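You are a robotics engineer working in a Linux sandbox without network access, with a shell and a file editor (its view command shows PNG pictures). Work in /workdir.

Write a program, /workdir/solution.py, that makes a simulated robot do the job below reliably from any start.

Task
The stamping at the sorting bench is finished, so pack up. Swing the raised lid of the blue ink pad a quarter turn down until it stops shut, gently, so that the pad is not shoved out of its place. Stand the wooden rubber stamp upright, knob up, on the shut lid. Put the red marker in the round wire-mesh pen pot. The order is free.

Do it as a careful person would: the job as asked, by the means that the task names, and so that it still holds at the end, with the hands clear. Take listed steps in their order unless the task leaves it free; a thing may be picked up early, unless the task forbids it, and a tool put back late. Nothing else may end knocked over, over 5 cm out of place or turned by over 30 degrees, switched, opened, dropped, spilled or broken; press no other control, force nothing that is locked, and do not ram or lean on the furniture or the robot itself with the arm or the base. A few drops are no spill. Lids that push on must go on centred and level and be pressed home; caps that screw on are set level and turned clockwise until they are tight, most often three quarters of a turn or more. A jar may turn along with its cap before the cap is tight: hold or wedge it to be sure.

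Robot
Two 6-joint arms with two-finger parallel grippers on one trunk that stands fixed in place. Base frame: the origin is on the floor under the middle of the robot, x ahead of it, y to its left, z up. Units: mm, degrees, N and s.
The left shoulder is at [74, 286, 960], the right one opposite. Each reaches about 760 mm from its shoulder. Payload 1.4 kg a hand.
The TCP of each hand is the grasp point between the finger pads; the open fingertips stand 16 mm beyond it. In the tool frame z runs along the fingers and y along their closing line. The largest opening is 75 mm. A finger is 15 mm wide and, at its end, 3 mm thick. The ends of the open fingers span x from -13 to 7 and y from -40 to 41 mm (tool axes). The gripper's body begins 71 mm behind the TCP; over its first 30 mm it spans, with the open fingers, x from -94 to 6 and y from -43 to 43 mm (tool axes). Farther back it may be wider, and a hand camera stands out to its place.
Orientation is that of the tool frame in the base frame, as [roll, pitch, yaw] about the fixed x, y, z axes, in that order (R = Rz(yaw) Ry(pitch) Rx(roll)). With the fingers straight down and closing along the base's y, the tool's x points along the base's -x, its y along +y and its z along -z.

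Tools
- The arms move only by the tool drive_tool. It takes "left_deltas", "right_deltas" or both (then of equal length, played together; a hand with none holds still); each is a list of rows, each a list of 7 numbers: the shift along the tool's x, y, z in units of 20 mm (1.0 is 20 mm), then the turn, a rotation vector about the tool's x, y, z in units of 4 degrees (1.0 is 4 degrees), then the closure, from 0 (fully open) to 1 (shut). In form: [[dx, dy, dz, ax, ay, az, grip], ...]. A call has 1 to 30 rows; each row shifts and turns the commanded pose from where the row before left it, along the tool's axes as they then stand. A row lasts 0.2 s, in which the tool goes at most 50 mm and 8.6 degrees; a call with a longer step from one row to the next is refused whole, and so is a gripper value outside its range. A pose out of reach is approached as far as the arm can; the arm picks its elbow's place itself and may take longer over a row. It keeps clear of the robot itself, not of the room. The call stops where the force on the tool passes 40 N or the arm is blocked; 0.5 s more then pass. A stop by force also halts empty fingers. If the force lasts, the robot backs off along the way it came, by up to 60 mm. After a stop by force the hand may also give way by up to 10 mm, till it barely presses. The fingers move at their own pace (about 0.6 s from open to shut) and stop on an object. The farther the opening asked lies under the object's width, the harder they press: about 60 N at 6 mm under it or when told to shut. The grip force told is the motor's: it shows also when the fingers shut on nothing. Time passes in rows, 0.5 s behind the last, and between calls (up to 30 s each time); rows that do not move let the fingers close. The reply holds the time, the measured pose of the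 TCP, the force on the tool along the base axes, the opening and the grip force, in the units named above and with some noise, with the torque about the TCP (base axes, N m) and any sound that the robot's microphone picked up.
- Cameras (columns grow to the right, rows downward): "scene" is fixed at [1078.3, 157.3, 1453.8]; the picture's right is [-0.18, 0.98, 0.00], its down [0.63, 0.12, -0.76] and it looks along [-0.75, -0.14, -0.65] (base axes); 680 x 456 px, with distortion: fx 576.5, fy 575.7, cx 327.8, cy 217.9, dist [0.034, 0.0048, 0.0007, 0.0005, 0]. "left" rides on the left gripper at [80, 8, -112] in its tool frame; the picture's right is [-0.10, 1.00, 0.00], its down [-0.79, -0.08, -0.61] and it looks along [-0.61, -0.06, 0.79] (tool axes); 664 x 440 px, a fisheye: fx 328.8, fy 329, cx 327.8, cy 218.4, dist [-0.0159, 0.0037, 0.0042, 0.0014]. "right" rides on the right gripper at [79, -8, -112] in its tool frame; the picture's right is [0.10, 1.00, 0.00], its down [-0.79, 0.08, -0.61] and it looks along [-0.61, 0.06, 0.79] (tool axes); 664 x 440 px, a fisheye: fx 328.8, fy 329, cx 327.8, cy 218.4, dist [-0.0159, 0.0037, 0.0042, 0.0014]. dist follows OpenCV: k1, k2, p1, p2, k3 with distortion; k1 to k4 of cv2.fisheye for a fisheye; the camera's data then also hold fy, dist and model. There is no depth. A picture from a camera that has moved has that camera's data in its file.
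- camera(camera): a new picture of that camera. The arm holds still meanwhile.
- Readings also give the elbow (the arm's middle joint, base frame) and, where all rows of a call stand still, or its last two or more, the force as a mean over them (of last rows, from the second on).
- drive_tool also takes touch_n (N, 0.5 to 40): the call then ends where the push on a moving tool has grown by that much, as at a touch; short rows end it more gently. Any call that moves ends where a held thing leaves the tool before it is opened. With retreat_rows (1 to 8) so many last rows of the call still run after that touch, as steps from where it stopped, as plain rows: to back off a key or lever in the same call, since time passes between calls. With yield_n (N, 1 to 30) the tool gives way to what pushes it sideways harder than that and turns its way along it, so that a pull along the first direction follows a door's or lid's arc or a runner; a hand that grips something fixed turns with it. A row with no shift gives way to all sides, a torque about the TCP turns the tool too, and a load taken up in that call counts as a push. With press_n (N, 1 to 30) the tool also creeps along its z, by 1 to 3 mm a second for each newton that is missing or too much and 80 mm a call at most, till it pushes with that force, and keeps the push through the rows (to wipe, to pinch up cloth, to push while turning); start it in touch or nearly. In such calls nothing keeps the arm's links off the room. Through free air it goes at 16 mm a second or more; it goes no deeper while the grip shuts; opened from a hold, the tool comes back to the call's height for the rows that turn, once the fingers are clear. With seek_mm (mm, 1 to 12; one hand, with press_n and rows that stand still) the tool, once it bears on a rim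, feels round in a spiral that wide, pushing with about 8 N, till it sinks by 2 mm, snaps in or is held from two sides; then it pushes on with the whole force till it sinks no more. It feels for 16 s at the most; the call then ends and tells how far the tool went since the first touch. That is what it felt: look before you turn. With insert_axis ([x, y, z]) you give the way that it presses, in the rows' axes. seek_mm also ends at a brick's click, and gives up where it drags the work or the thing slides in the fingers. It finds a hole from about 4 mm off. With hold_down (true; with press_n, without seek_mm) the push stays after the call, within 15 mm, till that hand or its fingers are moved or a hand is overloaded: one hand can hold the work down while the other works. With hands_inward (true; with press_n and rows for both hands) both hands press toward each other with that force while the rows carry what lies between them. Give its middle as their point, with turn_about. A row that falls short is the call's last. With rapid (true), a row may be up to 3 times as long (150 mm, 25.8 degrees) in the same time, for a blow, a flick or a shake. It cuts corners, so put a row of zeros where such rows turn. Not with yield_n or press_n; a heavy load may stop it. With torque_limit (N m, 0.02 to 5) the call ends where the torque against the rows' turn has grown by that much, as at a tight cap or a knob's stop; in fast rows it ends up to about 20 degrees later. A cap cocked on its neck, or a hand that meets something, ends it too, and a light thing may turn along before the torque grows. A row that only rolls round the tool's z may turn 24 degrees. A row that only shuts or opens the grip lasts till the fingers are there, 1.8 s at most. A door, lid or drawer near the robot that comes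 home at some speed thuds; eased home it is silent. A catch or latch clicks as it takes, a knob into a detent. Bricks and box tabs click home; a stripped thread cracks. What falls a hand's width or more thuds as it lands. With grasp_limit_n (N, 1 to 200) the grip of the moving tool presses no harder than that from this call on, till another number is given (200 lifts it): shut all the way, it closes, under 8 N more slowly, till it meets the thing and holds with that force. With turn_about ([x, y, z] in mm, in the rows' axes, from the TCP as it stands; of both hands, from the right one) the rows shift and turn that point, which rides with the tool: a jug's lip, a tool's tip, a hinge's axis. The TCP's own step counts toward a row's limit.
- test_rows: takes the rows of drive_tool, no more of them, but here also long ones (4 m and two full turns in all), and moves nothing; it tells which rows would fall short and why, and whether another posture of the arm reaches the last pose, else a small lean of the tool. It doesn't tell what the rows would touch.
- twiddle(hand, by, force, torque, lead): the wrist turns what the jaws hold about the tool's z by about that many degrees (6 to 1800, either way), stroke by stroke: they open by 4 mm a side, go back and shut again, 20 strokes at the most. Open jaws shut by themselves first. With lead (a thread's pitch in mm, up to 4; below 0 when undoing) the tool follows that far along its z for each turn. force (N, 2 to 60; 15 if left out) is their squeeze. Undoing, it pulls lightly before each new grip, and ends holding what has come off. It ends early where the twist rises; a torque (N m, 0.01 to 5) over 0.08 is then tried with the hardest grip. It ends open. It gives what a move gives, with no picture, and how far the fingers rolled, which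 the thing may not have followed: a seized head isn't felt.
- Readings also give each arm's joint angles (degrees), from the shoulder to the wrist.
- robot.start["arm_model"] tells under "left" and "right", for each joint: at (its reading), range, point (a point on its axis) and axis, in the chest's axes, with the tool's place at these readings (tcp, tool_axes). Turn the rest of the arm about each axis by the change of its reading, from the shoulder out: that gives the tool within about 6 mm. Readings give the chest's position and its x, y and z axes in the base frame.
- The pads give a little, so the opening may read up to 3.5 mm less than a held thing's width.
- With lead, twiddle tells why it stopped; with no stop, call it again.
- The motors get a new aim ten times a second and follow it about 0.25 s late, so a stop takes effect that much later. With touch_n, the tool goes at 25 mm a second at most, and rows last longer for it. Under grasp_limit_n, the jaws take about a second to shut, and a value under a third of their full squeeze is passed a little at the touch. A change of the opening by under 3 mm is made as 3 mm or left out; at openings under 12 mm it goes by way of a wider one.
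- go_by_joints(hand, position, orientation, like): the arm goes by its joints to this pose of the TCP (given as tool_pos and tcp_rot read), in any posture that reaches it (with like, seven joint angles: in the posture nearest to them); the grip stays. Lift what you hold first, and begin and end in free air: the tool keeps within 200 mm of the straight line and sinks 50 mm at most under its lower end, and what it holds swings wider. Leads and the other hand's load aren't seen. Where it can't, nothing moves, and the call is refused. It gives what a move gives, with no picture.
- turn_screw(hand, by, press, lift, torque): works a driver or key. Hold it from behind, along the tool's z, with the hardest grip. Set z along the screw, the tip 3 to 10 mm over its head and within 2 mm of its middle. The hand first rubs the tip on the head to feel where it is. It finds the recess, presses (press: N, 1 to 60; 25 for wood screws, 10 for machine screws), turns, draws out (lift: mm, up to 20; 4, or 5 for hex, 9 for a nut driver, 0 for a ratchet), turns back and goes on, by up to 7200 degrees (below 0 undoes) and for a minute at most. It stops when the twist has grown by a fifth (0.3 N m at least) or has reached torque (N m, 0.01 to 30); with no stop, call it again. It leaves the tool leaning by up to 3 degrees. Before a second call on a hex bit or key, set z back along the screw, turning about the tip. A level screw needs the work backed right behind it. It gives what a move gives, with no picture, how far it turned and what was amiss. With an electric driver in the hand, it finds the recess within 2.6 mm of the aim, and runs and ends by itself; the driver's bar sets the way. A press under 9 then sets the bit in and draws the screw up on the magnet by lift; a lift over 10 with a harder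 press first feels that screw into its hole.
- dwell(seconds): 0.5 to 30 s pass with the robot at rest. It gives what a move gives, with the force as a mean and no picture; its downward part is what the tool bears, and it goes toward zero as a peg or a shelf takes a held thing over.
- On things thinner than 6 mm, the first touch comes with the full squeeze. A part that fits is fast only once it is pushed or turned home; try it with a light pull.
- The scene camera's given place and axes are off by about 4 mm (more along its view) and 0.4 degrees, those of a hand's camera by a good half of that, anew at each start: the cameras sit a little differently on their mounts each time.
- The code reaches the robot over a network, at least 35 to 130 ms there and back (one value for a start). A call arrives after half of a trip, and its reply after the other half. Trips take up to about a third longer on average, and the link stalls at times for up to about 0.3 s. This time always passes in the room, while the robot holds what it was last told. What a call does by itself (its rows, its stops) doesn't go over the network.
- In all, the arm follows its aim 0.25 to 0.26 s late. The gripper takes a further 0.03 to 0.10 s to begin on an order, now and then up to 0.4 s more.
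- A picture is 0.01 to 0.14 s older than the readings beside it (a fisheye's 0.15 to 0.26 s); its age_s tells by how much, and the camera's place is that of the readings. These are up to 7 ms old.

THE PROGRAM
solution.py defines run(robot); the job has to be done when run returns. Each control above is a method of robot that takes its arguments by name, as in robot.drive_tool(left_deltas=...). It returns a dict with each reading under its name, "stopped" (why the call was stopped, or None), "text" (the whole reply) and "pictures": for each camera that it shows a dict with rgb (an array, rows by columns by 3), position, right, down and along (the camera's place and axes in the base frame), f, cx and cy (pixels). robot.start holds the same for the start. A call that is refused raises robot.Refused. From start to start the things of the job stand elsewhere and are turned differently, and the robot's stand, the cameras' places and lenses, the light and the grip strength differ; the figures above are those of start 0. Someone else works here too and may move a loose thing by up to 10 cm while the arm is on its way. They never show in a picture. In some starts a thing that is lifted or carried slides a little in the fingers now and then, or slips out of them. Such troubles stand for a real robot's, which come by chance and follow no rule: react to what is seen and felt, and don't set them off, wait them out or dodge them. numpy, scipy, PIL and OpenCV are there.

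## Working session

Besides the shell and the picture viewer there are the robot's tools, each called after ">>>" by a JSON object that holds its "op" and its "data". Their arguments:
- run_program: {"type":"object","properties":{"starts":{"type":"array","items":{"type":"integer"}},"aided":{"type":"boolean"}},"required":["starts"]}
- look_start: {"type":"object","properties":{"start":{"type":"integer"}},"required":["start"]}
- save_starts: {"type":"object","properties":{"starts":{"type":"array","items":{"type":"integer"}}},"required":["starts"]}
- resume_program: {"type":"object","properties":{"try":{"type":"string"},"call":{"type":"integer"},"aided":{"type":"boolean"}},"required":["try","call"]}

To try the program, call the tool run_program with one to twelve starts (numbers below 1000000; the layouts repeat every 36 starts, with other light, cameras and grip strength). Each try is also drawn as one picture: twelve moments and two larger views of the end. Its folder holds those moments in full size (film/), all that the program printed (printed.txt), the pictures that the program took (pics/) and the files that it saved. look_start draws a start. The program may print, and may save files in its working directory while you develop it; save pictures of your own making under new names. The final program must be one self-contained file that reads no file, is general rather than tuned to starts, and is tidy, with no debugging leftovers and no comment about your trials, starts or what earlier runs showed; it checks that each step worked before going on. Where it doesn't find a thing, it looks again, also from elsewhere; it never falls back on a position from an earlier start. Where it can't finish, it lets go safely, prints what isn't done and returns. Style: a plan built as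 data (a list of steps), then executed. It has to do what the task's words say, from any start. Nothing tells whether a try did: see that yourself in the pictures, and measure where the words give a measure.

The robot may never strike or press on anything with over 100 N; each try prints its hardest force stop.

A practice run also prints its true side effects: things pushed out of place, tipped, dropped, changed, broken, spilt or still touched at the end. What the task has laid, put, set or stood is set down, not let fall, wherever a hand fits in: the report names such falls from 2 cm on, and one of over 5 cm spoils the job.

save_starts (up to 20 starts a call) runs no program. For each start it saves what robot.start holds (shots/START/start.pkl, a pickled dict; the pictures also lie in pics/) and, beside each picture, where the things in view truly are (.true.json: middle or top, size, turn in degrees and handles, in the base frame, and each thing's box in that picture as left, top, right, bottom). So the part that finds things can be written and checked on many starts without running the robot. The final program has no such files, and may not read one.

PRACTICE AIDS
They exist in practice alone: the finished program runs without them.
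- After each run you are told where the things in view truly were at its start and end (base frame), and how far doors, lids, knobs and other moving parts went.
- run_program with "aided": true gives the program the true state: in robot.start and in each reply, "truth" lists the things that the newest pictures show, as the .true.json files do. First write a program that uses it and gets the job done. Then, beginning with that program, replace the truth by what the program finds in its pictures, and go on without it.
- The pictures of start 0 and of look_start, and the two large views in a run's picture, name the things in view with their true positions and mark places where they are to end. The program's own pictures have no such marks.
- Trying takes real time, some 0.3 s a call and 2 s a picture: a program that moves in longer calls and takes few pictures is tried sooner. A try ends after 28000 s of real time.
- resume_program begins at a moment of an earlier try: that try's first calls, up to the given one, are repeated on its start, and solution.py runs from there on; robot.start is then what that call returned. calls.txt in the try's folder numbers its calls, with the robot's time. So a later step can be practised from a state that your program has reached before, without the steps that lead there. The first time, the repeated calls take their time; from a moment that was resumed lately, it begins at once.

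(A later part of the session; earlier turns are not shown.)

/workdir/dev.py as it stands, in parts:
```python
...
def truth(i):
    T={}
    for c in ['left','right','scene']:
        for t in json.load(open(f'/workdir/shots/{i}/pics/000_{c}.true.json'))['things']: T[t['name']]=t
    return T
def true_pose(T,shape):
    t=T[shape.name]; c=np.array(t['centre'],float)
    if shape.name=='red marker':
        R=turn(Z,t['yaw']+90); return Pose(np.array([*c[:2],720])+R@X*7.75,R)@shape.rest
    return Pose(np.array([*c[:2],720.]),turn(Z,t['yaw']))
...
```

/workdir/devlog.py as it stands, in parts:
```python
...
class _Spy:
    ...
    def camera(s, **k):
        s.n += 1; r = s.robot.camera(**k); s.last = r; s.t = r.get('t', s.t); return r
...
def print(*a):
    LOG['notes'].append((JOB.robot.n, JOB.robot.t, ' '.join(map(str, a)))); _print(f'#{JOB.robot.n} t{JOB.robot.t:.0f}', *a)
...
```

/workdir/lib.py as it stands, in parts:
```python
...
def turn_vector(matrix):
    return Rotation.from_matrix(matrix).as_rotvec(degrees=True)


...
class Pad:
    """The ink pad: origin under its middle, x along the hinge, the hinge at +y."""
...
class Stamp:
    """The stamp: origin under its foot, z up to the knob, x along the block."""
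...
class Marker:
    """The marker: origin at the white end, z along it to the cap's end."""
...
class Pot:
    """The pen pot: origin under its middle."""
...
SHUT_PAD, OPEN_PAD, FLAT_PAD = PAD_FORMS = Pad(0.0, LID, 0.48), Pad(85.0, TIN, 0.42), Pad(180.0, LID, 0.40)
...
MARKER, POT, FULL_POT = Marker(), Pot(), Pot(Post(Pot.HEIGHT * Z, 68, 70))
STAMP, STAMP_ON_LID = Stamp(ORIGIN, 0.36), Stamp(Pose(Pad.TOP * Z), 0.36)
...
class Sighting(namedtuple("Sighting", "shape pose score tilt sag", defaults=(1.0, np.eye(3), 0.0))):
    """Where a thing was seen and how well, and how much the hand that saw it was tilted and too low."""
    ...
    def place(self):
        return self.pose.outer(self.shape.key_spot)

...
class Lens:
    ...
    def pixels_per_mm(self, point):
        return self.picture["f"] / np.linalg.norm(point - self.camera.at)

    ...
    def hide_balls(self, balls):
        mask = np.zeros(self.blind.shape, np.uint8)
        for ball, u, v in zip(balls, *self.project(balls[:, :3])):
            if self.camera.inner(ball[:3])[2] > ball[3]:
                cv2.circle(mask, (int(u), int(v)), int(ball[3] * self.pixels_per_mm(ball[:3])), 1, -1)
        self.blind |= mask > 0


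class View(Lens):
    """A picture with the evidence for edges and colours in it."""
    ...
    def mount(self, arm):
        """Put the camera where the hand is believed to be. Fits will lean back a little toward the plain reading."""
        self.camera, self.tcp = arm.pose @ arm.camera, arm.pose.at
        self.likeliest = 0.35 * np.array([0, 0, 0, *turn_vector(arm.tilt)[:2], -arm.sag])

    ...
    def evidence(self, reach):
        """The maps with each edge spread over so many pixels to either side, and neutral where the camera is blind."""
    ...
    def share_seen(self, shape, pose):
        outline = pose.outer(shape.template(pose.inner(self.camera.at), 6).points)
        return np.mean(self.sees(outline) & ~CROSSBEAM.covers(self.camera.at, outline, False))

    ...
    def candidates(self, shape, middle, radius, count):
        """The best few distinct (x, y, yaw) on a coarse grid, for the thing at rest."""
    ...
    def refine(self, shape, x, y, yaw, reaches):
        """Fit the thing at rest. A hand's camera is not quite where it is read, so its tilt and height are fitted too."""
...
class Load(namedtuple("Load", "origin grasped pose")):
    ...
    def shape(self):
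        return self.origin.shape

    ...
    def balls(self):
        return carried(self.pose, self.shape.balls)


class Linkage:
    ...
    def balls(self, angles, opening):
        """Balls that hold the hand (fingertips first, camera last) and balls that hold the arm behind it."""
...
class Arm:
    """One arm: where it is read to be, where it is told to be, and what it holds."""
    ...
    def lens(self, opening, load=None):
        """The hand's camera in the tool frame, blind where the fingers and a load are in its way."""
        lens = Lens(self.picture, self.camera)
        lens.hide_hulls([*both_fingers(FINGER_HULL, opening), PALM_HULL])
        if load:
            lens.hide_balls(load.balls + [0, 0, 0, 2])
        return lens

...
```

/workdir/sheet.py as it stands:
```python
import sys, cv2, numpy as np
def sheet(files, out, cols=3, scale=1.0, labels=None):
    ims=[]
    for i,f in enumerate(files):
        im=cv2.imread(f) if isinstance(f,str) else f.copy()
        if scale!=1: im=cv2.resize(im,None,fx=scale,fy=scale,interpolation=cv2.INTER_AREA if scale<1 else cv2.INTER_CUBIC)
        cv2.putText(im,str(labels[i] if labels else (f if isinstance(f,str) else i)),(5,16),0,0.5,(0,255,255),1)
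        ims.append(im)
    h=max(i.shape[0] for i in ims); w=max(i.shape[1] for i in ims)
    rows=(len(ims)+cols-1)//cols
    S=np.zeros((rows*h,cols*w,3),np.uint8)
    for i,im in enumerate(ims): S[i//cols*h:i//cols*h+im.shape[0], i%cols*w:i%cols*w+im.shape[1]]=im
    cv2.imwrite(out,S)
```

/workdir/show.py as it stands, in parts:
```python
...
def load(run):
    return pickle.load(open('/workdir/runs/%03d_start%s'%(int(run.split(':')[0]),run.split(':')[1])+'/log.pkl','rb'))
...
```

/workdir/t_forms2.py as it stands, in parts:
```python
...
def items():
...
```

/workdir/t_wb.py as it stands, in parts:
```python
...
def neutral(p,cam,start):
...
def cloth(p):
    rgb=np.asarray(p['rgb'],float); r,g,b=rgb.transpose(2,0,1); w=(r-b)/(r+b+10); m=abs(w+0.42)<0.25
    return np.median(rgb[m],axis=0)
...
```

```bash
cd /workdir; export OMP_NUM_THREADS=1 OPENBLAS_NUM_THREADS=1; ls shots | tr '\n' ' '; python t_wb.py; cat dev.py | head -40; python show.py 66:98 finds 2>&1 | cut -c1-200 | head -70
```

```text
0 1 10 1000 1001 1002 1003 1004 1005 1006 1007 1008 1009 1010 1011 1012 1013 1014 1015 1016 1017 1018 11 12 13 14 15 16 17 18 19 2 20 21 22 23 24 25 26 27 28 29 3 30 31 32 33 34 35 4 5 6 7 8 9 98 scene pct 0 5 50 95 100
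 [[ 3.9700e+01 -7.0000e-02 -1.4000e-01  2.2000e+01  3.1000e+01  6.3000e+01]
 [ 4.4450e+01 -3.0000e-02 -1.2000e-01  2.4500e+01  3.6000e+01  7.2750e+01]
 [ 6.5370e+01  5.0000e-02 -6.0000e-02  3.9000e+01  5.3000e+01  9.9000e+01]
 [ 8.0820e+01  1.0000e-01  1.0000e-02  4.7250e+01  6.1250e+01  1.1825e+02]
 [ 1.0346e+02  1.8000e-01  5.0000e-02  6.0000e+01  7.7000e+01  1.4400e+02]] 
 sd [11.972  0.046  0.045  7.198  8.586 15.814]
hand pct 0 5 50 95 100
 [[ 3.086e+01 -3.100e-01 -2.700e-01  1.800e+01  2.900e+01  6.200e+01]
 [ 3.680e+01  1.000e-02 -2.000e-01  2.055e+01  3.300e+01  6.800e+01]
 [ 4.906e+01  8.000e-02 -1.200e-01  2.800e+01  4.000e+01  8.200e+01]
 [ 6.516e+01  1.500e-01 -3.000e-02  3.700e+01  5.245e+01  1.020e+02]
 [ 7.918e+01  1.900e-01  9.000e-02  4.200e+01  5.600e+01  1.100e+02]] 
 sd [ 9.328  0.056  0.055  5.033  5.727 10.228]
(98, 'left') [ 6.299e+01 -3.100e-01  9.000e-02  3.200e+01  5.200e+01  9.300e+01]
(1013, 'left') [ 4.075e+01 -8.000e-02  4.000e-02  2.300e+01  3.800e+01  8.500e+01]
(1011, 'scene') [ 5.47e+01 -4.00e-02  4.00e-02  2.50e+01  3.90e+01  8.20e+01]
(22, 'scene') [ 7.842e+01 -7.000e-02  1.000e-02  3.500e+01  5.500e+01  1.110e+02]
(11, 'scene') [ 7.585e+01 -1.000e-02  5.000e-02  4.000e+01  5.800e+01  1.220e+02]
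(1018, 'scene') [ 5.172e+01 -3.000e-02  0.000e+00  3.100e+01  4.400e+01  9.000e+01]
(9, 'scene') [ 6.064e+01 -1.000e-02  1.000e-02  3.000e+01  4.300e+01  9.000e+01]
(33, 'scene') [6.517e+01 0.000e+00 2.000e-02 3.500e+01 4.800e+01 9.700e+01]
(12, 'left') [58.3   0.14 -0.2  25.   39.   78.  ]
(1008, 'right') [49.51  0.14 -0.2  29.   40.   74.  ]
(34, 'right') [44.07  0.12 -0.23 29.   40.   73.  ]
(29, 'right') [47.86  0.17 -0.21 20.   31.   62.  ]
(15, 'left') [56.37  0.19 -0.19 23.   38.   81.  ]
(1014, 'right') [32.07  0.18 -0.27 30.   38.   68.  ]
066:98 scene 46 [[68.76, 73.22, 108.17], [0.02, 0.02, 0.03], [-0.06, -0.04, -0.03]]
066:98 left 135 [[26.89, 57.2, 70.53], [-0.4, -0.34, -0.26], [0.09, 0.13, 0.16]]
066:98 right 5 [[36.23, 43.27, 45.71], [0.03, 0.04, 0.07], [-0.13, -0.09, -0.08]]
066:95 scene 55 [[58.42, 64.7, 82.58], [0.02, 0.02, 0.03], [-0.09, -0.08, -0.08]]
066:95 left 35 [[23.25, 39.86, 64.51], [0.0, 0.05, 0.06], [-0.17, -0.14, -0.05]]
066:95 right 40 [[40.76, 52.76, 66.01], [0.04, 0.09, 0.13], [-0.21, -0.15, -0.0]]
066:70 scene 37 [[27.46, 48.13, 102.08], [-0.01, -0.0, 0.01], [-0.08, -0.06, -0.04]]
066:70 left 16 [[32.89, 36.98, 59.47], [0.0, 0.04, 0.1], [-0.12, -0.08, -0.0]]
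066:70 right 13 [[27.49, 34.45, 37.3], [-0.01, 0.01, 0.02], [-0.09, -0.08, -0.06]]
import pickle, json, time, sys
from lib import *
from sheet import sheet
def truth(i):
    T={}
    for c in ['left','right','scene']:
        for t in json.load(open(f'/workdir/shots/{i}/pics/000_{c}.true.json'))['things']: T[t['name']]=t
    return T
def true_pose(T,shape):
    t=T[shape.name]; c=np.array(t['centre'],float)
    if shape.name=='red marker':
        R=turn(Z,t['yaw']+90); return Pose(np.array([*c[:2],720])+R@X*7.75,R)@shape.rest
    return Pose(np.array([*c[:2],720.]),turn(Z,t['yaw']))
def draw(v,shape,pose,r=None,size=400,gain=1.4,spots=True):
    t=shape.template(pose.inner(v.camera.at),3.5)
    u,w=v.project(pose.outer(t.points)); cx,cy=int((u.min()+u.max())/2),int((w.min()+w.max())/2)
    r=r or int(max(np.ptp(u),np.ptp(w))/2*1.25)+3; s=size/(2*r)
    M=np.array([[s,0,size/2-s*cx],[0,s,size/2-s*cy]])
    im=cv2.warpAffine(np.clip(v.picture['rgb'][:,:,::-1]*gain,0,255).astype(np.uint8),M,(size,size),flags=cv2.INTER_CUBIC)
    for a,b in zip(u,w): cv2.circle(im,(int(round(s*(a-cx)+size/2)),int(round(s*(b-cy)+size/2))),1,(0,255,0),-1)
    if spots:
        u,w=v.project(pose.outer(t.spots))
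        for a,b,c in zip(u,w,t.colours): cv2.drawMarker(im,(int(s*(a-cx)+size/2),int(s*(b-cy)+size/2)),{WOOD:(0,0,255),RED:(0,255,255),WHITE:(255,0,0),GREY:(255,255,255),TIN:(255,255,0),CLOTH:(255,128,0)}[c],0,5)
    return im
def perr(shape,p,q):
    d=p.outer(shape.key_spot)-q.outer(shape.key_spot); y=turn_vector(p.axes@q.axes.T)[2]
    per=360 if shape in (OPEN_PAD,FLAT_PAD,MARKER) else 180
    return d, (0 if shape is POT else (y+per/2)%per-per/2)
FORMS={Pad.name:(OPEN_PAD,SHUT_PAD,FLAT_PAD),Pot.name:(POT,),Marker.name:(MARKER,),Stamp.name:(STAMP,STAMP_ON_SIDE,STAMP_ON_END)}
3 scene do/locate any None share None -> ('OPEN_PAD', [477, -49, 728], 1.47, 'tilt', 0.1, 'sag', 0.1) off None {'OPEN_PAD': 1.47} 
3 scene do/locate any None share None -> ('POT', [341, 66, 722], 2.24, 'tilt', 0.1, 'sag', 0.0) off None {'POT': 2.24} 
3 scene do/locate any None share None -> ('MARKER', [522, 52, 727], 2.55, 'tilt', 0.0, 'sag', 0.0) off None {'MARKER': 2.55} 
3 scene do/locate any None share None -> ('STAMP', [339, -181, 740], 2.6, 'tilt', 0.0, 'sag', 0.0) off None {'STAMP': 2.6} 
5 scene look/glance any None share None -> ('POT', [341, 66, 722], 1.94, 'tilt', 0.0, 'sag', 0.0) off None {'POT': 1.94} 
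5 scene look/glance again POT share 0.8 -> ('POT', [341, 66, 722], 1.94, 'tilt', 0.0, 'sag', 0.0) off 1 {} 
5 scene look/glance any None share None -> ('MARKER', [522, 53, 727], 2.53, 'tilt', 0.0, 'sag', 0.1) off None {'MARKER': 2.53} 
5 scene look/glance again MARKER share 1.0 -> ('MARKER', [522, 53, 727], 2.53, 'tilt', 0.0, 'sag', 0.1) off 1 {} 
5 scene look/glance any None share None -> ('STAMP', [338, -182, 740], 1.87, 'tilt', 0.0, 'sag', 0.0) off None {'STAMP': 1.87} 
5 scene look/glance again STAMP share 1.0 -> ('STAMP', [338, -182, 740], 1.87, 'tilt', 0.0, 'sag', 0.0) off 3 {} 
6 right shut_lid/look any None share None -> ('OPEN_PAD', [472, -44, 728], 1.57, 'tilt', 1.4, 'sag', 2.2) off None {'SHUT_PAD': 0.38, 'OPEN_PAD': 1.57, 'FLAT_PAD': 0.33} 
6 right shut_lid/look again OPEN_PAD share 1.0 -> ('OPEN_PAD', [472, -44, 728], 1.57, 'tilt', 1.4, 'sag', 2.2) off 12 {} 
8 scene confirm/glance any None share None -> ('POT', [341, 66, 722], 1.86, 'tilt', 0.1, 'sag', 0.0) off None {'POT': 1.86} 
8 scene confirm/glance again POT share 0.83 -> ('POT', [341, 66, 722], 1.86, 'tilt', 0.1, 'sag', 0.0) off 1 {} 
8 scene confirm/glance any None share None -> ('MARKER', [522, 52, 727], 2.61, 'tilt', 0.0, 'sag', 0.0) off None {'MARKER': 2.61} 
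8 scene confirm/glance again MARKER share 0.92 -> ('MARKER', [522, 52, 727], 2.61, 'tilt', 0.0, 'sag', 0.0) off 0 {} 
8 scene confirm/glance any None share None -> ('STAMP', [339, -182, 740], 2.44, 'tilt', 0.0, 'sag', 0.0) off None {'STAMP': 2.44} 
8 scene confirm/glance again STAMP share 1.0 -> ('STAMP', [339, -182, 740], 2.44, 'tilt', 0.0, 'sag', 0.0) off 1 {} 
9 right shut_lid/confirm any None share None -> ('OPEN_PAD', [473, -44, 728], 1.53, 'tilt', 0.1, 'sag', 1.3) off None {'OPEN_PAD': 1.53} 
9 right shut_lid/confirm again OPEN_PAD share 1.0 -> ('OPEN_PAD', [473, -44, 728], 1.53, 'tilt', 0.1, 'sag', 1.3) off 1 {} 
12 scene confirm/glance any None share None -> ('POT', [342, 66, 722], 1.82, 'tilt', 0.0, 'sag', 0.1) off None {'POT': 1.82} 
12 scene confirm/glance again POT share 0.88 -> ('POT', [342, 66, 722], 1.82, 'tilt', 0.0, 'sag', 0.1) off 1 {} 
12 scene confirm/glance any None share None -> ('MARKER', [522, 51, 727], 2.58, 'tilt', 0.1, 'sag', -0.0) off None {'MARKER': 2.58} 
12 scene confirm/glance again MARKER share 0.92 -> ('MARKER', [522, 51, 727], 2.58, 'tilt', 0.1, 'sag', -0.0) off 1 {} 
12 scene confirm/glance any None share None -> ('STAMP', [339, -182, 740], 2.48, 'tilt', 0.0, 'sag', 0.0) off None {'STAMP': 2.48} 
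12 scene confirm/glance again STAMP share 1.0 -> ('STAMP', [339, -182, 740], 2.48, 'tilt', 0.0, 'sag', 0.0) off 2 {} 
13 right shut_lid/confirm any None share None -> ('OPEN_PAD', [472, -44, 728], 1.45, 'tilt', 0.4, 'sag', -0.7) off None {'OPEN_PAD': 1.45} 
13 right shut_lid/confirm again OPEN_PAD share 0.95 -> ('OPEN_PAD', [472, -44, 728], 1.45, 'tilt', 0.4, 'sag', -0.7) off 1 {} 
15 scene confirm/glance any None share None -> ('POT', [343, 65, 722], 1.94, 'tilt', 0.1, 'sag', 0.1) off None {'POT': 1.94} 
15 scene confirm/glance again POT share 1.0 -> ('POT', [343, 65, 722], 1.94, 'tilt', 0.1, 'sag', 0.1) off 2 {} 
15 scene confirm/glance any None share None -> ('MARKER', [522, 52, 727], 2.52, 'tilt', 0.0, 'sag', 0.0) off None {'MARKER': 2.52} 
15 scene confirm/glance again MARKER share 1.0 -> ('MARKER', [522, 52, 727], 2.52, 'tilt', 0.0, 'sag', 0.0) off 1 {} 
15 scene confirm/glance any None share None -> ('STAMP', [338, -182, 740], 2.47, 'tilt', 0.0, 'sag', -0.0) off None {'STAMP': 2.47} 
15 scene confirm/glance again STAMP share 1.0 -> ('STAMP', [338, -182, 740], 2.47, 'tilt', 0.0, 'sag', -0.0) off 1 {} 
16 right shut_lid/confirm any None share None -> ('OPEN_PAD', [471, -44, 728], 1.11, 'tilt', 0.6, 'sag', -0.3) off None {'OPEN_PAD': 1.11, 'LEANING_PAD': 0.99} 
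16 right shut_lid/confirm again OPEN_PAD share 0.84 -> ('OPEN_PAD', [471, -44, 728], 1.11, 'tilt', 0.6, 'sag', -0.3) off 1 {} 
24 scene locate/glance any None share None -> ('SHUT_PAD', [477, -47, 728], 0.95, 'tilt', 0.1, 'sag', 0.1) off None {'SHUT_PAD': 0.95} 
24 scene locate/glance again SHUT_PAD share 0.83 -> ('SHUT_PAD', [477, -47, 728], 0.95, 'tilt', 0.1, 'sag', 0.1) off 12 {} 
24 scene locate/glance any None share None -> ('POT', [342, 67, 722], 0.39, 'tilt', 0.0, 'sag', 0.0) off None {'POT': 0.39} 
24 scene locate/glance again POT share 0.22 -> ('POT', [342, 67, 722], 0.39, 'tilt', 0.0, 'sag', 0.0) off 1 {} 
24 scene locate/glance any None share None -> ('MARKER', [522, 53, 727], 2.39, 'tilt', 0.0, 'sag', 0.0) off None {'MARKER': 2.39} 
24 scene locate/glance again MARKER share 0.71 -> ('MARKER', [522, 53, 727], 2.39, 'tilt', 0.0, 'sag', 0.0) off 1 {} 
24 scene locate/glance any None share None -> ('STAMP', [339, -181, 740], 2.55, 'tilt', 0.0, 'sag', -0.0) off None {'STAMP': 2.55} 
24 scene locate/glance again STAMP share 1.0 -> ('STAMP', [339, -181, 740], 2.55, 'tilt', 0.0, 'sag', -0.0) off 0 {} 
26 scene look/glance any None share None -> ('POT', [388, -50, 722], 0.48, 'tilt', 0.0, 'sag', 0.0) off None {'POT': 0.48} 
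26 scene look/glance again POT share 0.06 -> None off None {} 
26 scene look/glance any None share None -> ('MARKER', [522, 52, 727], 2.5, 'tilt', 0.0, 'sag', 0.0) off None {'MARKER': 2.5} 
26 scene look/glance again MARKER share 1.0 -> ('MARKER', [522, 52, 727], 2.5, 'tilt', 0.0, 'sag', 0.0) off 0 {} 
26 scene look/glance any None share None -> ('STAMP', [339, -182, 740], 2.44, 'tilt', 0.0, 'sag', 0.0) off None {'STAMP': 2.44} 
26 scene look/glance again STAMP share 1.0 -> ('STAMP', [339, -182, 740], 2.44, 'tilt', 0.0, 'sag', 0.0) off 2 {} 
27 right check_lid/look any None share None -> ('SHUT_PAD', [476, -43, 728], 1.7, 'tilt', 1.6, 'sag', -3.1) off None {'SHUT_PAD': 1.7, 'OPEN_PAD': 0.48, 'FLAT_PAD': 0.48} 
27 right check_lid/look again SHUT_PAD share 1.0 -> ('SHUT_PAD', [476, -43, 728], 1.7, 'tilt', 1.6, 'sag', -3.1) off 5 {} 
27 right check_lid/look any None share None -> ('MARKER', [514, 62, 727], 1.61, 'tilt', 0.0, 'sag', 0.0) off None {'MARKER': 1.61} 
27 right check_lid/look again MARKER share 0.75 -> ('MARKER', [514, 62, 727], 1.61, 'tilt', 0.0, 'sag', 0.0) off 19 {} 
28 scene locate/glance any None share None -> ('SHUT_PAD', [472, -48, 728], 0.83, 'tilt', 0.0, 'sag', 0.1) off None {'SHUT_PAD': 0.83} 
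28 scene locate/glance again SHUT_PAD share 0.79 -> ('SHUT_PAD', [472, -48, 728], 0.83, 'tilt', 0.0, 'sag', 0.1) off 13 {} 
28 scene locate/glance any None share None -> ('POT', [388, -50, 722], 0.42, 'tilt', 0.1, 'sag', 0.0) off None {'POT': 0.42} 
28 scene locate/glance again POT share 0.06 -> None off None {} 
28 scene locate/glance any None share None -> ('MARKER', [522, 52, 727], 2.48, 'tilt', 0.0, 'sag', 0.1) off None {'MARKER': 2.48} 
28 scene locate/glance again MARKER share 1.0 -> ('MARKER', [522, 52, 727], 2.48, 'tilt', 0.0, 'sag', 0.1) off 19 {} 
28 scene locate/glance any None share None -> ('STAMP', [339, -182, 740], 2.43, 'tilt', 0.0, 'sag', 0.0) off None {'STAMP': 2.43} 
28 scene locate/glance again STAMP share 1.0 -> ('STAMP', [339, -182, 740], 2.43, 'tilt', 0.0, 'sag', 0.0) off 2 {} 
31 scene look/glance any None share None -> ('SHUT_PAD', [474, -47, 728], 1.38, 'tilt', 0.1, 'sag', 0.0) off None {'SHUT_PAD': 1.38} 
31 scene look/glance again SHUT_PAD share 1.0 -> ('SHUT_PAD', [474, -47, 728], 1.38, 'tilt', 0.1, 'sag', 0.0) off 10 {} 
31 scene look/glance any None share None -> ('POT', [344, 65, 722], 1.98, 'tilt', 0.1, 'sag', 0.1) off None {'POT': 1.98} 
31 scene look/glance again POT share 0.84 -> ('POT', [344, 65, 722], 1.98, 'tilt', 0.1, 'sag', 0.1) off 3 {} 
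31 scene look/glance any None share None -> ('STAMP', [339, -182, 740], 2.57, 'tilt', 0.0, 'sag', -0.1) off None {'STAMP': 2.57} 
31 scene look/glance again STAMP share 1.0 -> ('STAMP', [339, -182, 740], 2.57, 'tilt', 0.0, 'sag', -0.1) off 0 {} 
32 left pick/look any None share None -> ('MARKER', [528, 31, 727], 0.74, 'tilt', 1.4, 'sag', -0.4) off None {'MARKER': 0.74} 
32 left pick/look again MARKER share 1.0 -> None off None {} 
```

>>> {"op": "save_starts", "data": {"starts": [2000,2001,2002,2003,2004,2005,2006,2007,2008,2009,2010,2011,2012,2013,2014,2015,2016,2017,2018,2019]}}

```text
shots/2000: start.pkl, pics/000_scene.true.json, pics/000_right.true.json, pics/000_left.true.json
shots/2001: start.pkl, pics/000_scene.true.json, pics/000_right.true.json, pics/000_left.true.json
shots/2002: start.pkl, pics/000_scene.true.json, pics/000_right.true.json, pics/000_left.true.json
shots/2003: start.pkl, pics/000_scene.true.json, pics/000_right.true.json, pics/000_left.true.json
shots/2004: start.pkl, pics/000_scene.true.json, pics/000_right.true.json, pics/000_left.true.json
shots/2005: start.pkl, pics/000_scene.true.json, pics/000_right.true.json, pics/000_left.true.json
shots/2006: start.pkl, pics/000_scene.true.json, pics/000_right.true.json, pics/000_left.true.json
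shots/2007: start.pkl, pics/000_scene.true.json, pics/000_right.true.json, pics/000_left.true.json
shots/2008: start.pkl, pics/000_scene.true.json, pics/000_right.true.json, pics/000_left.true.json
shots/2009: start.pkl, pics/000_scene.true.json, pics/000_right.true.json, pics/000_left.true.json
shots/2010: start.pkl, pics/000_scene.true.json, pics/000_right.true.json, pics/000_left.true.json
shots/2011: start.pkl, pics/000_scene.true.json, pics/000_right.true.json, pics/000_left.true.json
shots/2012: start.pkl, pics/000_scene.true.json, pics/000_right.true.json, pics/000_left.true.json
shots/2013: start.pkl, pics/000_scene.true.json, pics/000_right.true.json, pics/000_left.true.json
shots/2014: start.pkl, pics/000_scene.true.json, pics/000_right.true.json, pics/000_left.true.json
shots/2015: start.pkl, pics/000_scene.true.json, pics/000_right.true.json, pics/000_left.true.json
shots/2016: start.pkl, pics/000_scene.true.json, pics/000_right.true.json, pics/000_left.true.json
shots/2017: start.pkl, pics/000_scene.true.json, pics/000_right.true.json, pics/000_left.true.json
shots/2018: start.pkl, pics/000_scene.true.json, pics/000_right.true.json, pics/000_left.true.json
shots/2019: start.pkl, pics/000_scene.true.json, pics/000_right.true.json, pics/000_left.true.json
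```

>>> {"op": "save_starts", "data": {"starts": [2020,2021,2022,2023,2024,2025,2026,2027,2028,2029,2030,2031,2032,2033,2034,2035,2036,2037,2038,2039]}}

```text
shots/2020: start.pkl, pics/000_scene.true.json, pics/000_right.true.json, pics/000_left.true.json
shots/2021: start.pkl, pics/000_scene.true.json, pics/000_right.true.json, pics/000_left.true.json
shots/2022: start.pkl, pics/000_scene.true.json, pics/000_right.true.json, pics/000_left.true.json
shots/2023: start.pkl, pics/000_scene.true.json, pics/000_right.true.json, pics/000_left.true.json
shots/2024: start.pkl, pics/000_scene.true.json, pics/000_right.true.json, pics/000_left.true.json
shots/2025: start.pkl, pics/000_scene.true.json, pics/000_right.true.json, pics/000_left.true.json
shots/2026: start.pkl, pics/000_scene.true.json, pics/000_right.true.json, pics/000_left.true.json
shots/2027: start.pkl, pics/000_scene.true.json, pics/000_right.true.json, pics/000_left.true.json
shots/2028: start.pkl, pics/000_scene.true.json, pics/000_right.true.json, pics/000_left.true.json
shots/2029: start.pkl, pics/000_scene.true.json, pics/000_right.true.json, pics/000_left.true.json
shots/2030: start.pkl, pics/000_scene.true.json, pics/000_right.true.json, pics/000_left.true.json
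shots/2031: start.pkl, pics/000_scene.true.json, pics/000_right.true.json, pics/000_left.true.json
shots/2032: start.pkl, pics/000_scene.true.json, pics/000_right.true.json, pics/000_left.true.json
shots/2033: start.pkl, pics/000_scene.true.json, pics/000_right.true.json, pics/000_left.true.json
shots/2034: start.pkl, pics/000_scene.true.json, pics/000_right.true.json, pics/000_left.true.json
shots/2035: start.pkl, pics/000_scene.true.json, pics/000_right.true.json, pics/000_left.true.json
shots/2036: start.pkl, pics/000_scene.true.json, pics/000_right.true.json, pics/000_left.true.json
shots/2037: start.pkl, pics/000_scene.true.json, pics/000_right.true.json, pics/000_left.true.json
shots/2038: start.pkl, pics/000_scene.true.json, pics/000_right.true.json, pics/000_left.true.json
shots/2039: start.pkl, pics/000_scene.true.json, pics/000_right.true.json, pics/000_left.true.json
```

>>> {"op": "save_starts", "data": {"starts": [2040,2041,2042,2043,2044,2045,2046,2047,2048,2049,2050,2051,2052,2053,2054,2055,2056,2057,2058,2059]}}

```text
shots/2040: start.pkl, pics/000_scene.true.json, pics/000_right.true.json, pics/000_left.true.json
shots/2041: start.pkl, pics/000_scene.true.json, pics/000_right.true.json, pics/000_left.true.json
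shots/2042: start.pkl, pics/000_scene.true.json, pics/000_right.true.json, pics/000_left.true.json
shots/2043: start.pkl, pics/000_scene.true.json, pics/000_right.true.json, pics/000_left.true.json
shots/2044: start.pkl, pics/000_scene.true.json, pics/000_right.true.json, pics/000_left.true.json
shots/2045: start.pkl, pics/000_scene.true.json, pics/000_right.true.json, pics/000_left.true.json
shots/2046: start.pkl, pics/000_scene.true.json, pics/000_right.true.json, pics/000_left.true.json
shots/2047: start.pkl, pics/000_scene.true.json, pics/000_right.true.json, pics/000_left.true.json
shots/2048: start.pkl, pics/000_scene.true.json, pics/000_right.true.json, pics/000_left.true.json
shots/2049: start.pkl, pics/000_scene.true.json, pics/000_right.true.json, pics/000_left.true.json
shots/2050: start.pkl, pics/000_scene.true.json, pics/000_right.true.json, pics/000_left.true.json
shots/2051: start.pkl, pics/000_scene.true.json, pics/000_right.true.json, pics/000_left.true.json
shots/2052: start.pkl, pics/000_scene.true.json, pics/000_right.true.json, pics/000_left.true.json
shots/2053: start.pkl, pics/000_scene.true.json, pics/000_right.true.json, pics/000_left.true.json
shots/2054: start.pkl, pics/000_scene.true.json, pics/000_right.true.json, pics/000_left.true.json
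shots/2055: start.pkl, pics/000_scene.true.json, pics/000_right.true.json, pics/000_left.true.json
shots/2056: start.pkl, pics/000_scene.true.json, pics/000_right.true.json, pics/000_left.true.json
shots/2057: start.pkl, pics/000_scene.true.json, pics/000_right.true.json, pics/000_left.true.json
shots/2058: start.pkl, pics/000_scene.true.json, pics/000_right.true.json, pics/000_left.true.json
shots/2059: start.pkl, pics/000_scene.true.json, pics/000_right.true.json, pics/000_left.true.json
```

>>> {"op": "save_starts", "data": {"starts": [2060,2061,2062,2063,2064,2065,2066,2067,2068,2069,2070,2071,2072,2073,2074,2075,2076,2077,2078,2079]}}

```text
shots/2060: start.pkl, pics/000_scene.true.json, pics/000_right.true.json, pics/000_left.true.json
shots/2061: start.pkl, pics/000_scene.true.json, pics/000_right.true.json, pics/000_left.true.json
shots/2062: start.pkl, pics/000_scene.true.json, pics/000_right.true.json, pics/000_left.true.json
shots/2063: start.pkl, pics/000_scene.true.json, pics/000_right.true.json, pics/000_left.true.json
shots/2064: start.pkl, pics/000_scene.true.json, pics/000_right.true.json, pics/000_left.true.json
shots/2065: start.pkl, pics/000_scene.true.json, pics/000_right.true.json, pics/000_left.true.json
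shots/2066: start.pkl, pics/000_scene.true.json, pics/000_right.true.json, pics/000_left.true.json
shots/2067: start.pkl, pics/000_scene.true.json, pics/000_right.true.json, pics/000_left.true.json
shots/2068: start.pkl, pics/000_scene.true.json, pics/000_right.true.json, pics/000_left.true.json
shots/2069: start.pkl, pics/000_scene.true.json, pics/000_right.true.json, pics/000_left.true.json
shots/2070: start.pkl, pics/000_scene.true.json, pics/000_right.true.json, pics/000_left.true.json
shots/2071: start.pkl, pics/000_scene.true.json, pics/000_right.true.json, pics/000_left.true.json
shots/2072: start.pkl, pics/000_scene.true.json, pics/000_right.true.json, pics/000_left.true.json
shots/2073: start.pkl, pics/000_scene.true.json, pics/000_right.true.json, pics/000_left.true.json
shots/2074: start.pkl, pics/000_scene.true.json, pics/000_right.true.json, pics/000_left.true.json
shots/2075: start.pkl, pics/000_scene.true.json, pics/000_right.true.json, pics/000_left.true.json
shots/2076: start.pkl, pics/000_scene.true.json, pics/000_right.true.json, pics/000_left.true.json
shots/2077: start.pkl, pics/000_scene.true.json, pics/000_right.true.json, pics/000_left.true.json
shots/2078: start.pkl, pics/000_scene.true.json, pics/000_right.true.json, pics/000_left.true.json
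shots/2079: start.pkl, pics/000_scene.true.json, pics/000_right.true.json, pics/000_left.true.json
```

>>> {"op": "save_starts", "data": {"starts": [2080,2081,2082,2083,2084,2085,2086,2087,2088,2089,2090,2091,2092,2093,2094,2095,2096,2097,2098,2099]}}

```text
shots/2080: start.pkl, pics/000_scene.true.json, pics/000_right.true.json, pics/000_left.true.json
shots/2081: start.pkl, pics/000_scene.true.json, pics/000_right.true.json, pics/000_left.true.json
shots/2082: start.pkl, pics/000_scene.true.json, pics/000_right.true.json, pics/000_left.true.json
shots/2083: start.pkl, pics/000_scene.true.json, pics/000_right.true.json, pics/000_left.true.json
shots/2084: start.pkl, pics/000_scene.true.json, pics/000_right.true.json, pics/000_left.true.json
shots/2085: start.pkl, pics/000_scene.true.json, pics/000_right.true.json, pics/000_left.true.json
shots/2086: start.pkl, pics/000_scene.true.json, pics/000_right.true.json, pics/000_left.true.json
shots/2087: start.pkl, pics/000_scene.true.json, pics/000_right.true.json, pics/000_left.true.json
shots/2088: start.pkl, pics/000_scene.true.json, pics/000_right.true.json, pics/000_left.true.json
shots/2089: start.pkl, pics/000_scene.true.json, pics/000_right.true.json, pics/000_left.true.json
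shots/2090: start.pkl, pics/000_scene.true.json, pics/000_right.true.json, pics/000_left.true.json
shots/2091: start.pkl, pics/000_scene.true.json, pics/000_right.true.json, pics/000_left.true.json
shots/2092: start.pkl, pics/000_scene.true.json, pics/000_right.true.json, pics/000_left.true.json
shots/2093: start.pkl, pics/000_scene.true.json, pics/000_right.true.json, pics/000_left.true.json
shots/2094: start.pkl, pics/000_scene.true.json, pics/000_right.true.json, pics/000_left.true.json
shots/2095: start.pkl, pics/000_scene.true.json, pics/000_right.true.json, pics/000_left.true.json
shots/2096: start.pkl, pics/000_scene.true.json, pics/000_right.true.json, pics/000_left.true.json
shots/2097: start.pkl, pics/000_scene.true.json, pics/000_right.true.json, pics/000_left.true.json
shots/2098: start.pkl, pics/000_scene.true.json, pics/000_right.true.json, pics/000_left.true.json
shots/2099: start.pkl, pics/000_scene.true.json, pics/000_right.true.json, pics/000_left.true.json
```

```bash
cd /workdir; export OMP_NUM_THREADS=1 OPENBLAS_NUM_THREADS=1; cat > t_cam.py <<'E'
from t_wb import *
np.set_printoptions(suppress=True,linewidth=150)
rows=[]
for i in sorted(map(int,os.listdir('shots'))):
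    st=pickle.load(open(f'shots/{i}/start.pkl','rb'))
    for cam in ('scene','left','right'):
        p=st['pictures'][cam]; c,m=neutral(p,cam,st); k=cloth(p)
        g=np.asarray(p['rgb'],np.float32)
        hp=(g-cv2.GaussianBlur(g,(0,0),1.5))
        grain=1.48*np.median(abs(hp[m]))
        gy=g.mean(2); sharp=np.percentile(abs(cv2.Laplacian(cv2.GaussianBlur(gy,(0,0),0.6),-1)),99.5)/np.percentile(abs(cv2.Laplacian(cv2.GaussianBlur(gy,(0,0),2),-1)),99.5)
        rows.append((i,cam,c[1],np.log(c[0]/c[1]),np.log(c[2]/c[1]),k[1],np.log(k[0]/k[1]),np.log(k[2]/k[1]),grain,sharp,np.median(gy),(g.max(2)>=250).mean()*100))
pickle.dump(rows,open('v/cam.pkl','wb'))
names='ref r/g b/g cloth r/g b/g grain sharp med sat%'.split()
for cam in ('scene','hand'):
    R=[r for r in rows if (r[1]=='scene')==(cam=='scene')]
    A=np.array([r[2:] for r in R]); print(cam,len(A),names); print(np.percentile(A,[0,2,10,50,90,98,100],axis=0).round(2))
    for j in range(A.shape[1]):
        o=np.argsort(A[:,j]); print('  ',names[j],'lo',[(R[k][0],R[k][1][0]) for k in o[:3]],'hi',[(R[k][0],R[k][1][0]) for k in o[-3:]])
E
python t_cam.py
```

```text
scene 156 ['ref', 'r/g', 'b/g', 'cloth', 'r/g', 'b/g', 'grain', 'sharp', 'med', 'sat%']
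[[ 37.49  -0.07  -0.18  29.    -0.5    0.52   0.68   4.27  43.33   0.  ]
 [ 40.79  -0.03  -0.14  32.1   -0.45   0.58   0.76   4.4   46.37   0.  ]
 [ 51.5   -0.01  -0.11  38.    -0.41   0.6    0.93   4.66  54.5    0.01]
 [ 64.97   0.04  -0.05  50.    -0.31   0.66   1.48   5.77  73.     2.78]
 [ 79.76   0.08  -0.    59.5   -0.25   0.71   2.3    6.94  89.17   7.39]
 [ 97.67   0.11   0.02  65.9   -0.22   0.75   2.67   7.49 104.33   9.64]
 [133.15   0.18   0.05  78.    -0.13   0.78   3.14   7.51 114.33  25.38]]
   ref lo [(2020, 's'), (2036, 's'), (1005, 's')] hi [(1017, 's'), (2016, 's'), (2021, 's')]
   r/g lo [(22, 's'), (1001, 's'), (1011, 's')] hi [(1003, 's'), (15, 's'), (1016, 's')]
   b/g lo [(2072, 's'), (2010, 's'), (1016, 's')] hi [(2043, 's'), (1011, 's'), (11, 's')]
   cloth lo [(2061, 's'), (1002, 's'), (3, 's')] hi [(2071, 's'), (1017, 's'), (2092, 's')]
   r/g lo [(2036, 's'), (22, 's'), (2028, 's')] hi [(2055, 's'), (15, 's'), (1016, 's')]
   b/g lo [(2010, 's'), (2024, 's'), (2055, 's')] hi [(2090, 's'), (2043, 's'), (2005, 's')]
   grain lo [(25, 's'), (2031, 's'), (2033, 's')] hi [(2012, 's'), (2004, 's'), (1010, 's')]
   sharp lo [(2034, 's'), (2045, 's'), (1011, 's')] hi [(2071, 's'), (2078, 's'), (2009, 's')]
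   med lo [(1002, 's'), (3, 's'), (2036, 's')] hi [(2099, 's'), (2009, 's'), (1009, 's')]
   sat% lo [(9, 's'), (18, 's'), (1002, 's')] hi [(2009, 's'), (2078, 's'), (1017, 's')]
hand 312 ['ref', 'r/g', 'b/g', 'cloth', 'r/g', 'b/g', 'grain', 'sharp', 'med', 'sat%']
[[ 30.86  -0.31  -0.27  29.    -0.62   0.56   1.19   2.83  37.     0.  ]
 [ 34.77  -0.    -0.22  32.    -0.58   0.61   1.31   2.97  39.15   0.  ]
 [ 39.94   0.02  -0.18  36.    -0.49   0.64   1.51   3.26  44.03   0.  ]
 [ 50.02   0.08  -0.12  42.    -0.38   0.69   2.19   4.36  51.67   2.83]
 [ 65.37   0.13  -0.06  50.    -0.31   0.76   3.08   5.88  61.97   6.78]
 [ 77.97   0.17  -0.02  57.78  -0.26   0.79   3.45   6.38  72.93  10.34]
 [ 99.4    0.19   0.09  82.    -0.22   0.82   3.8    6.74 101.67  19.57]]
   ref lo [(21, 'r'), (1013, 'r'), (1014, 'r')] hi [(2071, 'l'), (2065, 'l'), (2008, 'r')]
   r/g lo [(98, 'l'), (1013, 'l'), (2049, 'r')] hi [(2001, 'l'), (15, 'l'), (2067, 'r')]
   b/g lo [(1014, 'r'), (2010, 'r'), (2038, 'r')] hi [(7, 'l'), (1013, 'l'), (98, 'l')]
   cloth lo [(17, 'l'), (2003, 'l'), (29, 'r')] hi [(2012, 'r'), (2097, 'r'), (2008, 'r')]
   r/g lo [(2031, 'l'), (2000, 'l'), (2062, 'l')] hi [(1014, 'r'), (2091, 'r'), (2035, 'r')]
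   b/g lo [(18, 'r'), (98, 'l'), (1014, 'r')] hi [(7, 'l'), (17, 'l'), (2029, 'l')]
   grain lo [(2082, 'l'), (30, 'l'), (1011, 'l')] hi [(2026, 'r'), (2080, 'r'), (2097, 'r')]
   sharp lo [(1018, 'r'), (2050, 'r'), (22, 'r')] hi [(2029, 'l'), (1008, 'l'), (2008, 'r')]
   med lo [(17, 'l'), (1000, 'l'), (2053, 'l')] hi [(2012, 'r'), (2097, 'r'), (2008, 'r')]
   sat% lo [(2, 'r'), (2099, 'r'), (27, 'r')] hi [(2012, 'r'), (2097, 'r'), (2008, 'r')]
```

```bash
cd /workdir; export OMP_NUM_THREADS=1 OPENBLAS_NUM_THREADS=1; cat > t_tmp.py <<'E'
from t_wb import *
ims=[];lab=[]
for i,c in [(98,'left'),(98,'right'),(1013,'left'),(1014,'right'),(2031,'left'),(2008,'right')]:
    st=pickle.load(open(f'shots/{i}/start.pkl','rb')); p=st['pictures'][c]
    ims.append(np.asarray(p['rgb'],np.uint8)[:,:,::-1].copy()); lab.append(f'{i} {c}')
sheet(ims,'v/s.png',cols=3,scale=0.75,labels=lab)
print([k for k in st['pictures']['left']])
E
python t_tmp.py
```

```text
['position', 'right', 'down', 'along', 'f', 'cx', 'cy', 'fy', 'dist', 'model', 'age_s', 'rgb']
```

View /workdir/v/s.png

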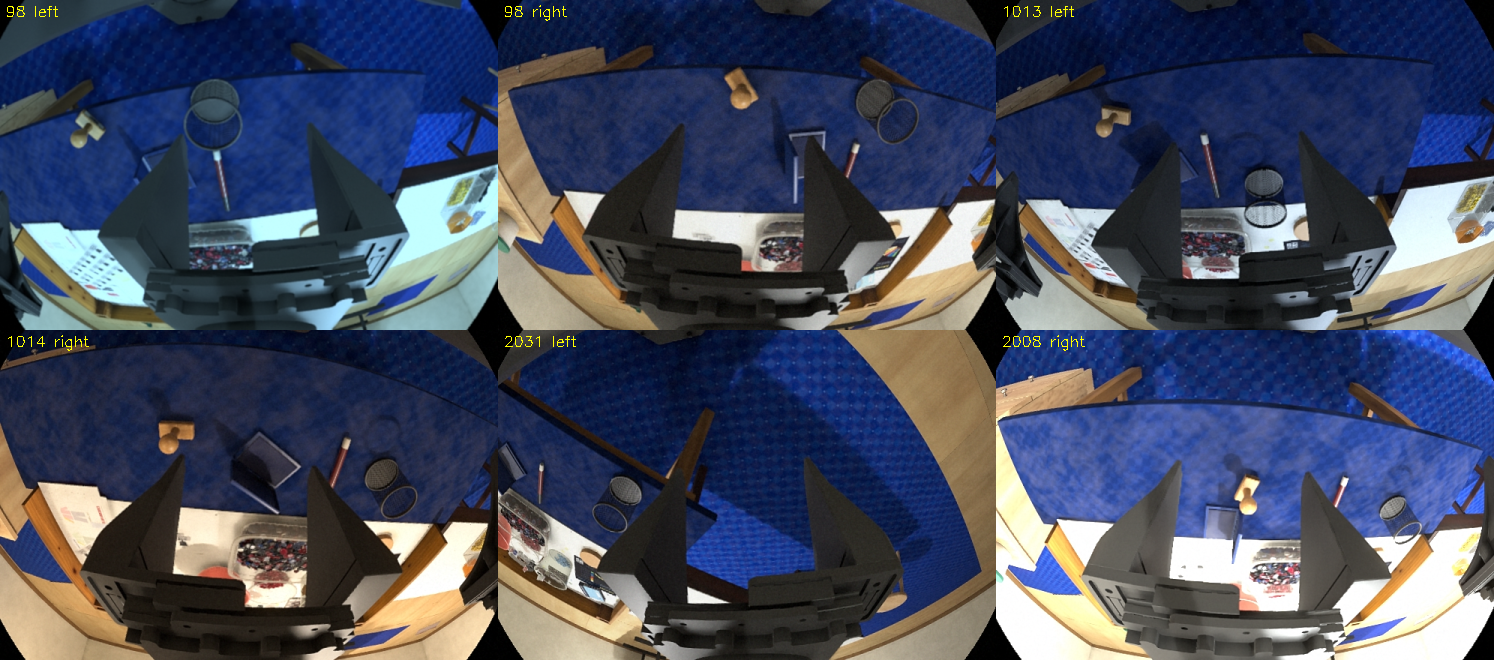

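```bash
cd /workdir; export OMP_NUM_THREADS=1 OPENBLAS_NUM_THREADS=1; cat > t_wb2.py <<'E'
from t_wb import *
from multiprocessing import Pool
np.set_printoptions(suppress=True,linewidth=150)
REF={'scene':np.exp([0.04,0,-0.05]),'hand':np.exp([0.08,0,-0.12])}
def one(i):
    st=pickle.load(open(f'shots/{i}/start.pkl','rb')); T=truth(i); out=[]
    class R: start=st
    arms={s:Arm(R,s) for s in ('left','right')}
    for cam in ('scene','left','right'):
        p=st['pictures'][cam]; c,m=neutral(p,cam,st)
        gain=REF['scene' if cam=='scene' else 'hand']/c
        for mode in range(3):
            rgb=np.asarray(p['rgb'],np.float32)
            if mode==1: rgb=np.minimum(rgb*gain/gain.min(),255)
            if mode==2: rgb=np.minimum(rgb*gain/gain.mean(),255)
            v=View(dict(p,rgb=rgb))
            if cam!='scene': v.mount(arms[cam]); v.blind=arms[cam].lens(75).blind
            for s,a in arms.items():
                if s!=cam: v.hide_balls(a.balls())
            for sh in (OPEN_PAD,POT,MARKER,STAMP):
                if sh.name not in T: continue
                pose=true_pose(T,sh)
                if v.share_seen(sh,pose)<0.9 or (cam!='scene' and np.linalg.norm(pose.at-v.camera.at)>520): continue
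                old=Sighting(sh,pose); k=v.pixels_per_mm(old.place)
                guess=(*old.place[:2],turn_vector(old.pose.axes@sh.rest.axes.T)[2])
                c=v.candidates(sh,old.place,40,2)
                reaches=[v.evidence(mm*k) for mm in (2.5,1.0,0)]
                f=max((v.refine(sh,*g,reaches) for g in [guess,*c]),key=lambda s:s.score)
                out.append((i,cam,sh.name,mode,f.score,cloth(p)[1],np.log(gain[0]/gain[2])))
    return out
if __name__=='__main__':
    with Pool(2) as P: rows=sum(P.map(one,sorted(map(int,os.listdir('shots'))),1),[])
    pickle.dump(rows,open('v/wb2.pkl','wb'))
    for cam in ('scene','hand'):
        for name in (Pad.name,Pot.name,Marker.name,Stamp.name):
            for mode in range(3):
                A=np.array([r[4] for r in rows if (r[1]=='scene')==(cam=='scene') and r[2]==name and r[3]==mode])
                print(cam,name,mode,len(A),np.percentile(A,[0,2,10,50,90]).round(2),A.mean().round(3))
E
time python t_wb2.py
```

```text
scene ink pad 0 155 [0.82 0.93 1.09 1.53 1.81] 1.494
scene ink pad 1 155 [0.82 0.9  1.08 1.53 1.83] 1.498
scene ink pad 2 155 [0.82 0.9  1.08 1.53 1.83] 1.499
scene pen pot 0 150 [0.82 1.27 1.85 2.47 2.78] 2.396
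scene pen pot 1 150 [0.92 1.65 1.92 2.48 2.79] 2.424
scene pen pot 2 150 [0.93 1.65 1.92 2.51 2.78] 2.43
scene red marker 0 154 [1.63 2.22 2.42 2.65 2.81] 2.622
scene red marker 1 154 [1.62 2.2  2.42 2.64 2.81] 2.622
scene red marker 2 154 [1.64 2.19 2.43 2.64 2.81] 2.622
scene rubber stamp 0 155 [0.08 0.6  1.41 2.39 2.71] 2.202
scene rubber stamp 1 155 [0.1  0.61 1.43 2.37 2.69] 2.2
scene rubber stamp 2 155 [0.1  0.61 1.44 2.38 2.7 ] 2.2
hand ink pad 0 62 [1.15 1.17 1.29 1.62 1.89] 1.616
hand ink pad 1 62 [1.13 1.16 1.3  1.62 1.88] 1.613
hand ink pad 2 62 [1.13 1.16 1.32 1.63 1.88] 1.614
hand pen pot 0 49 [0.19 1.9  2.21 2.61 2.82] 2.527
hand pen pot 1 49 [1.97 2.03 2.2  2.6  2.84] 2.568
hand pen pot 2 49 [1.99 2.08 2.23 2.62 2.83] 2.575
hand red marker 0 147 [-0.42  1.27  1.55  2.02  2.36] 1.961
hand red marker 1 147 [1.4  1.54 1.66 2.03 2.36] 2.003
hand red marker 2 147 [1.38 1.5  1.67 2.01 2.37] 2.005
hand rubber stamp 0 149 [-0.34  1.85  2.26  2.72  2.94] 2.618
hand rubber stamp 1 149 [0.07 1.91 2.3  2.72 2.93] 2.633
hand rubber stamp 2 149 [0.11 2.08 2.3  2.72 2.94] 2.632
real	9m31.041s
user	18m16.764s
sys	0m15.034s
```

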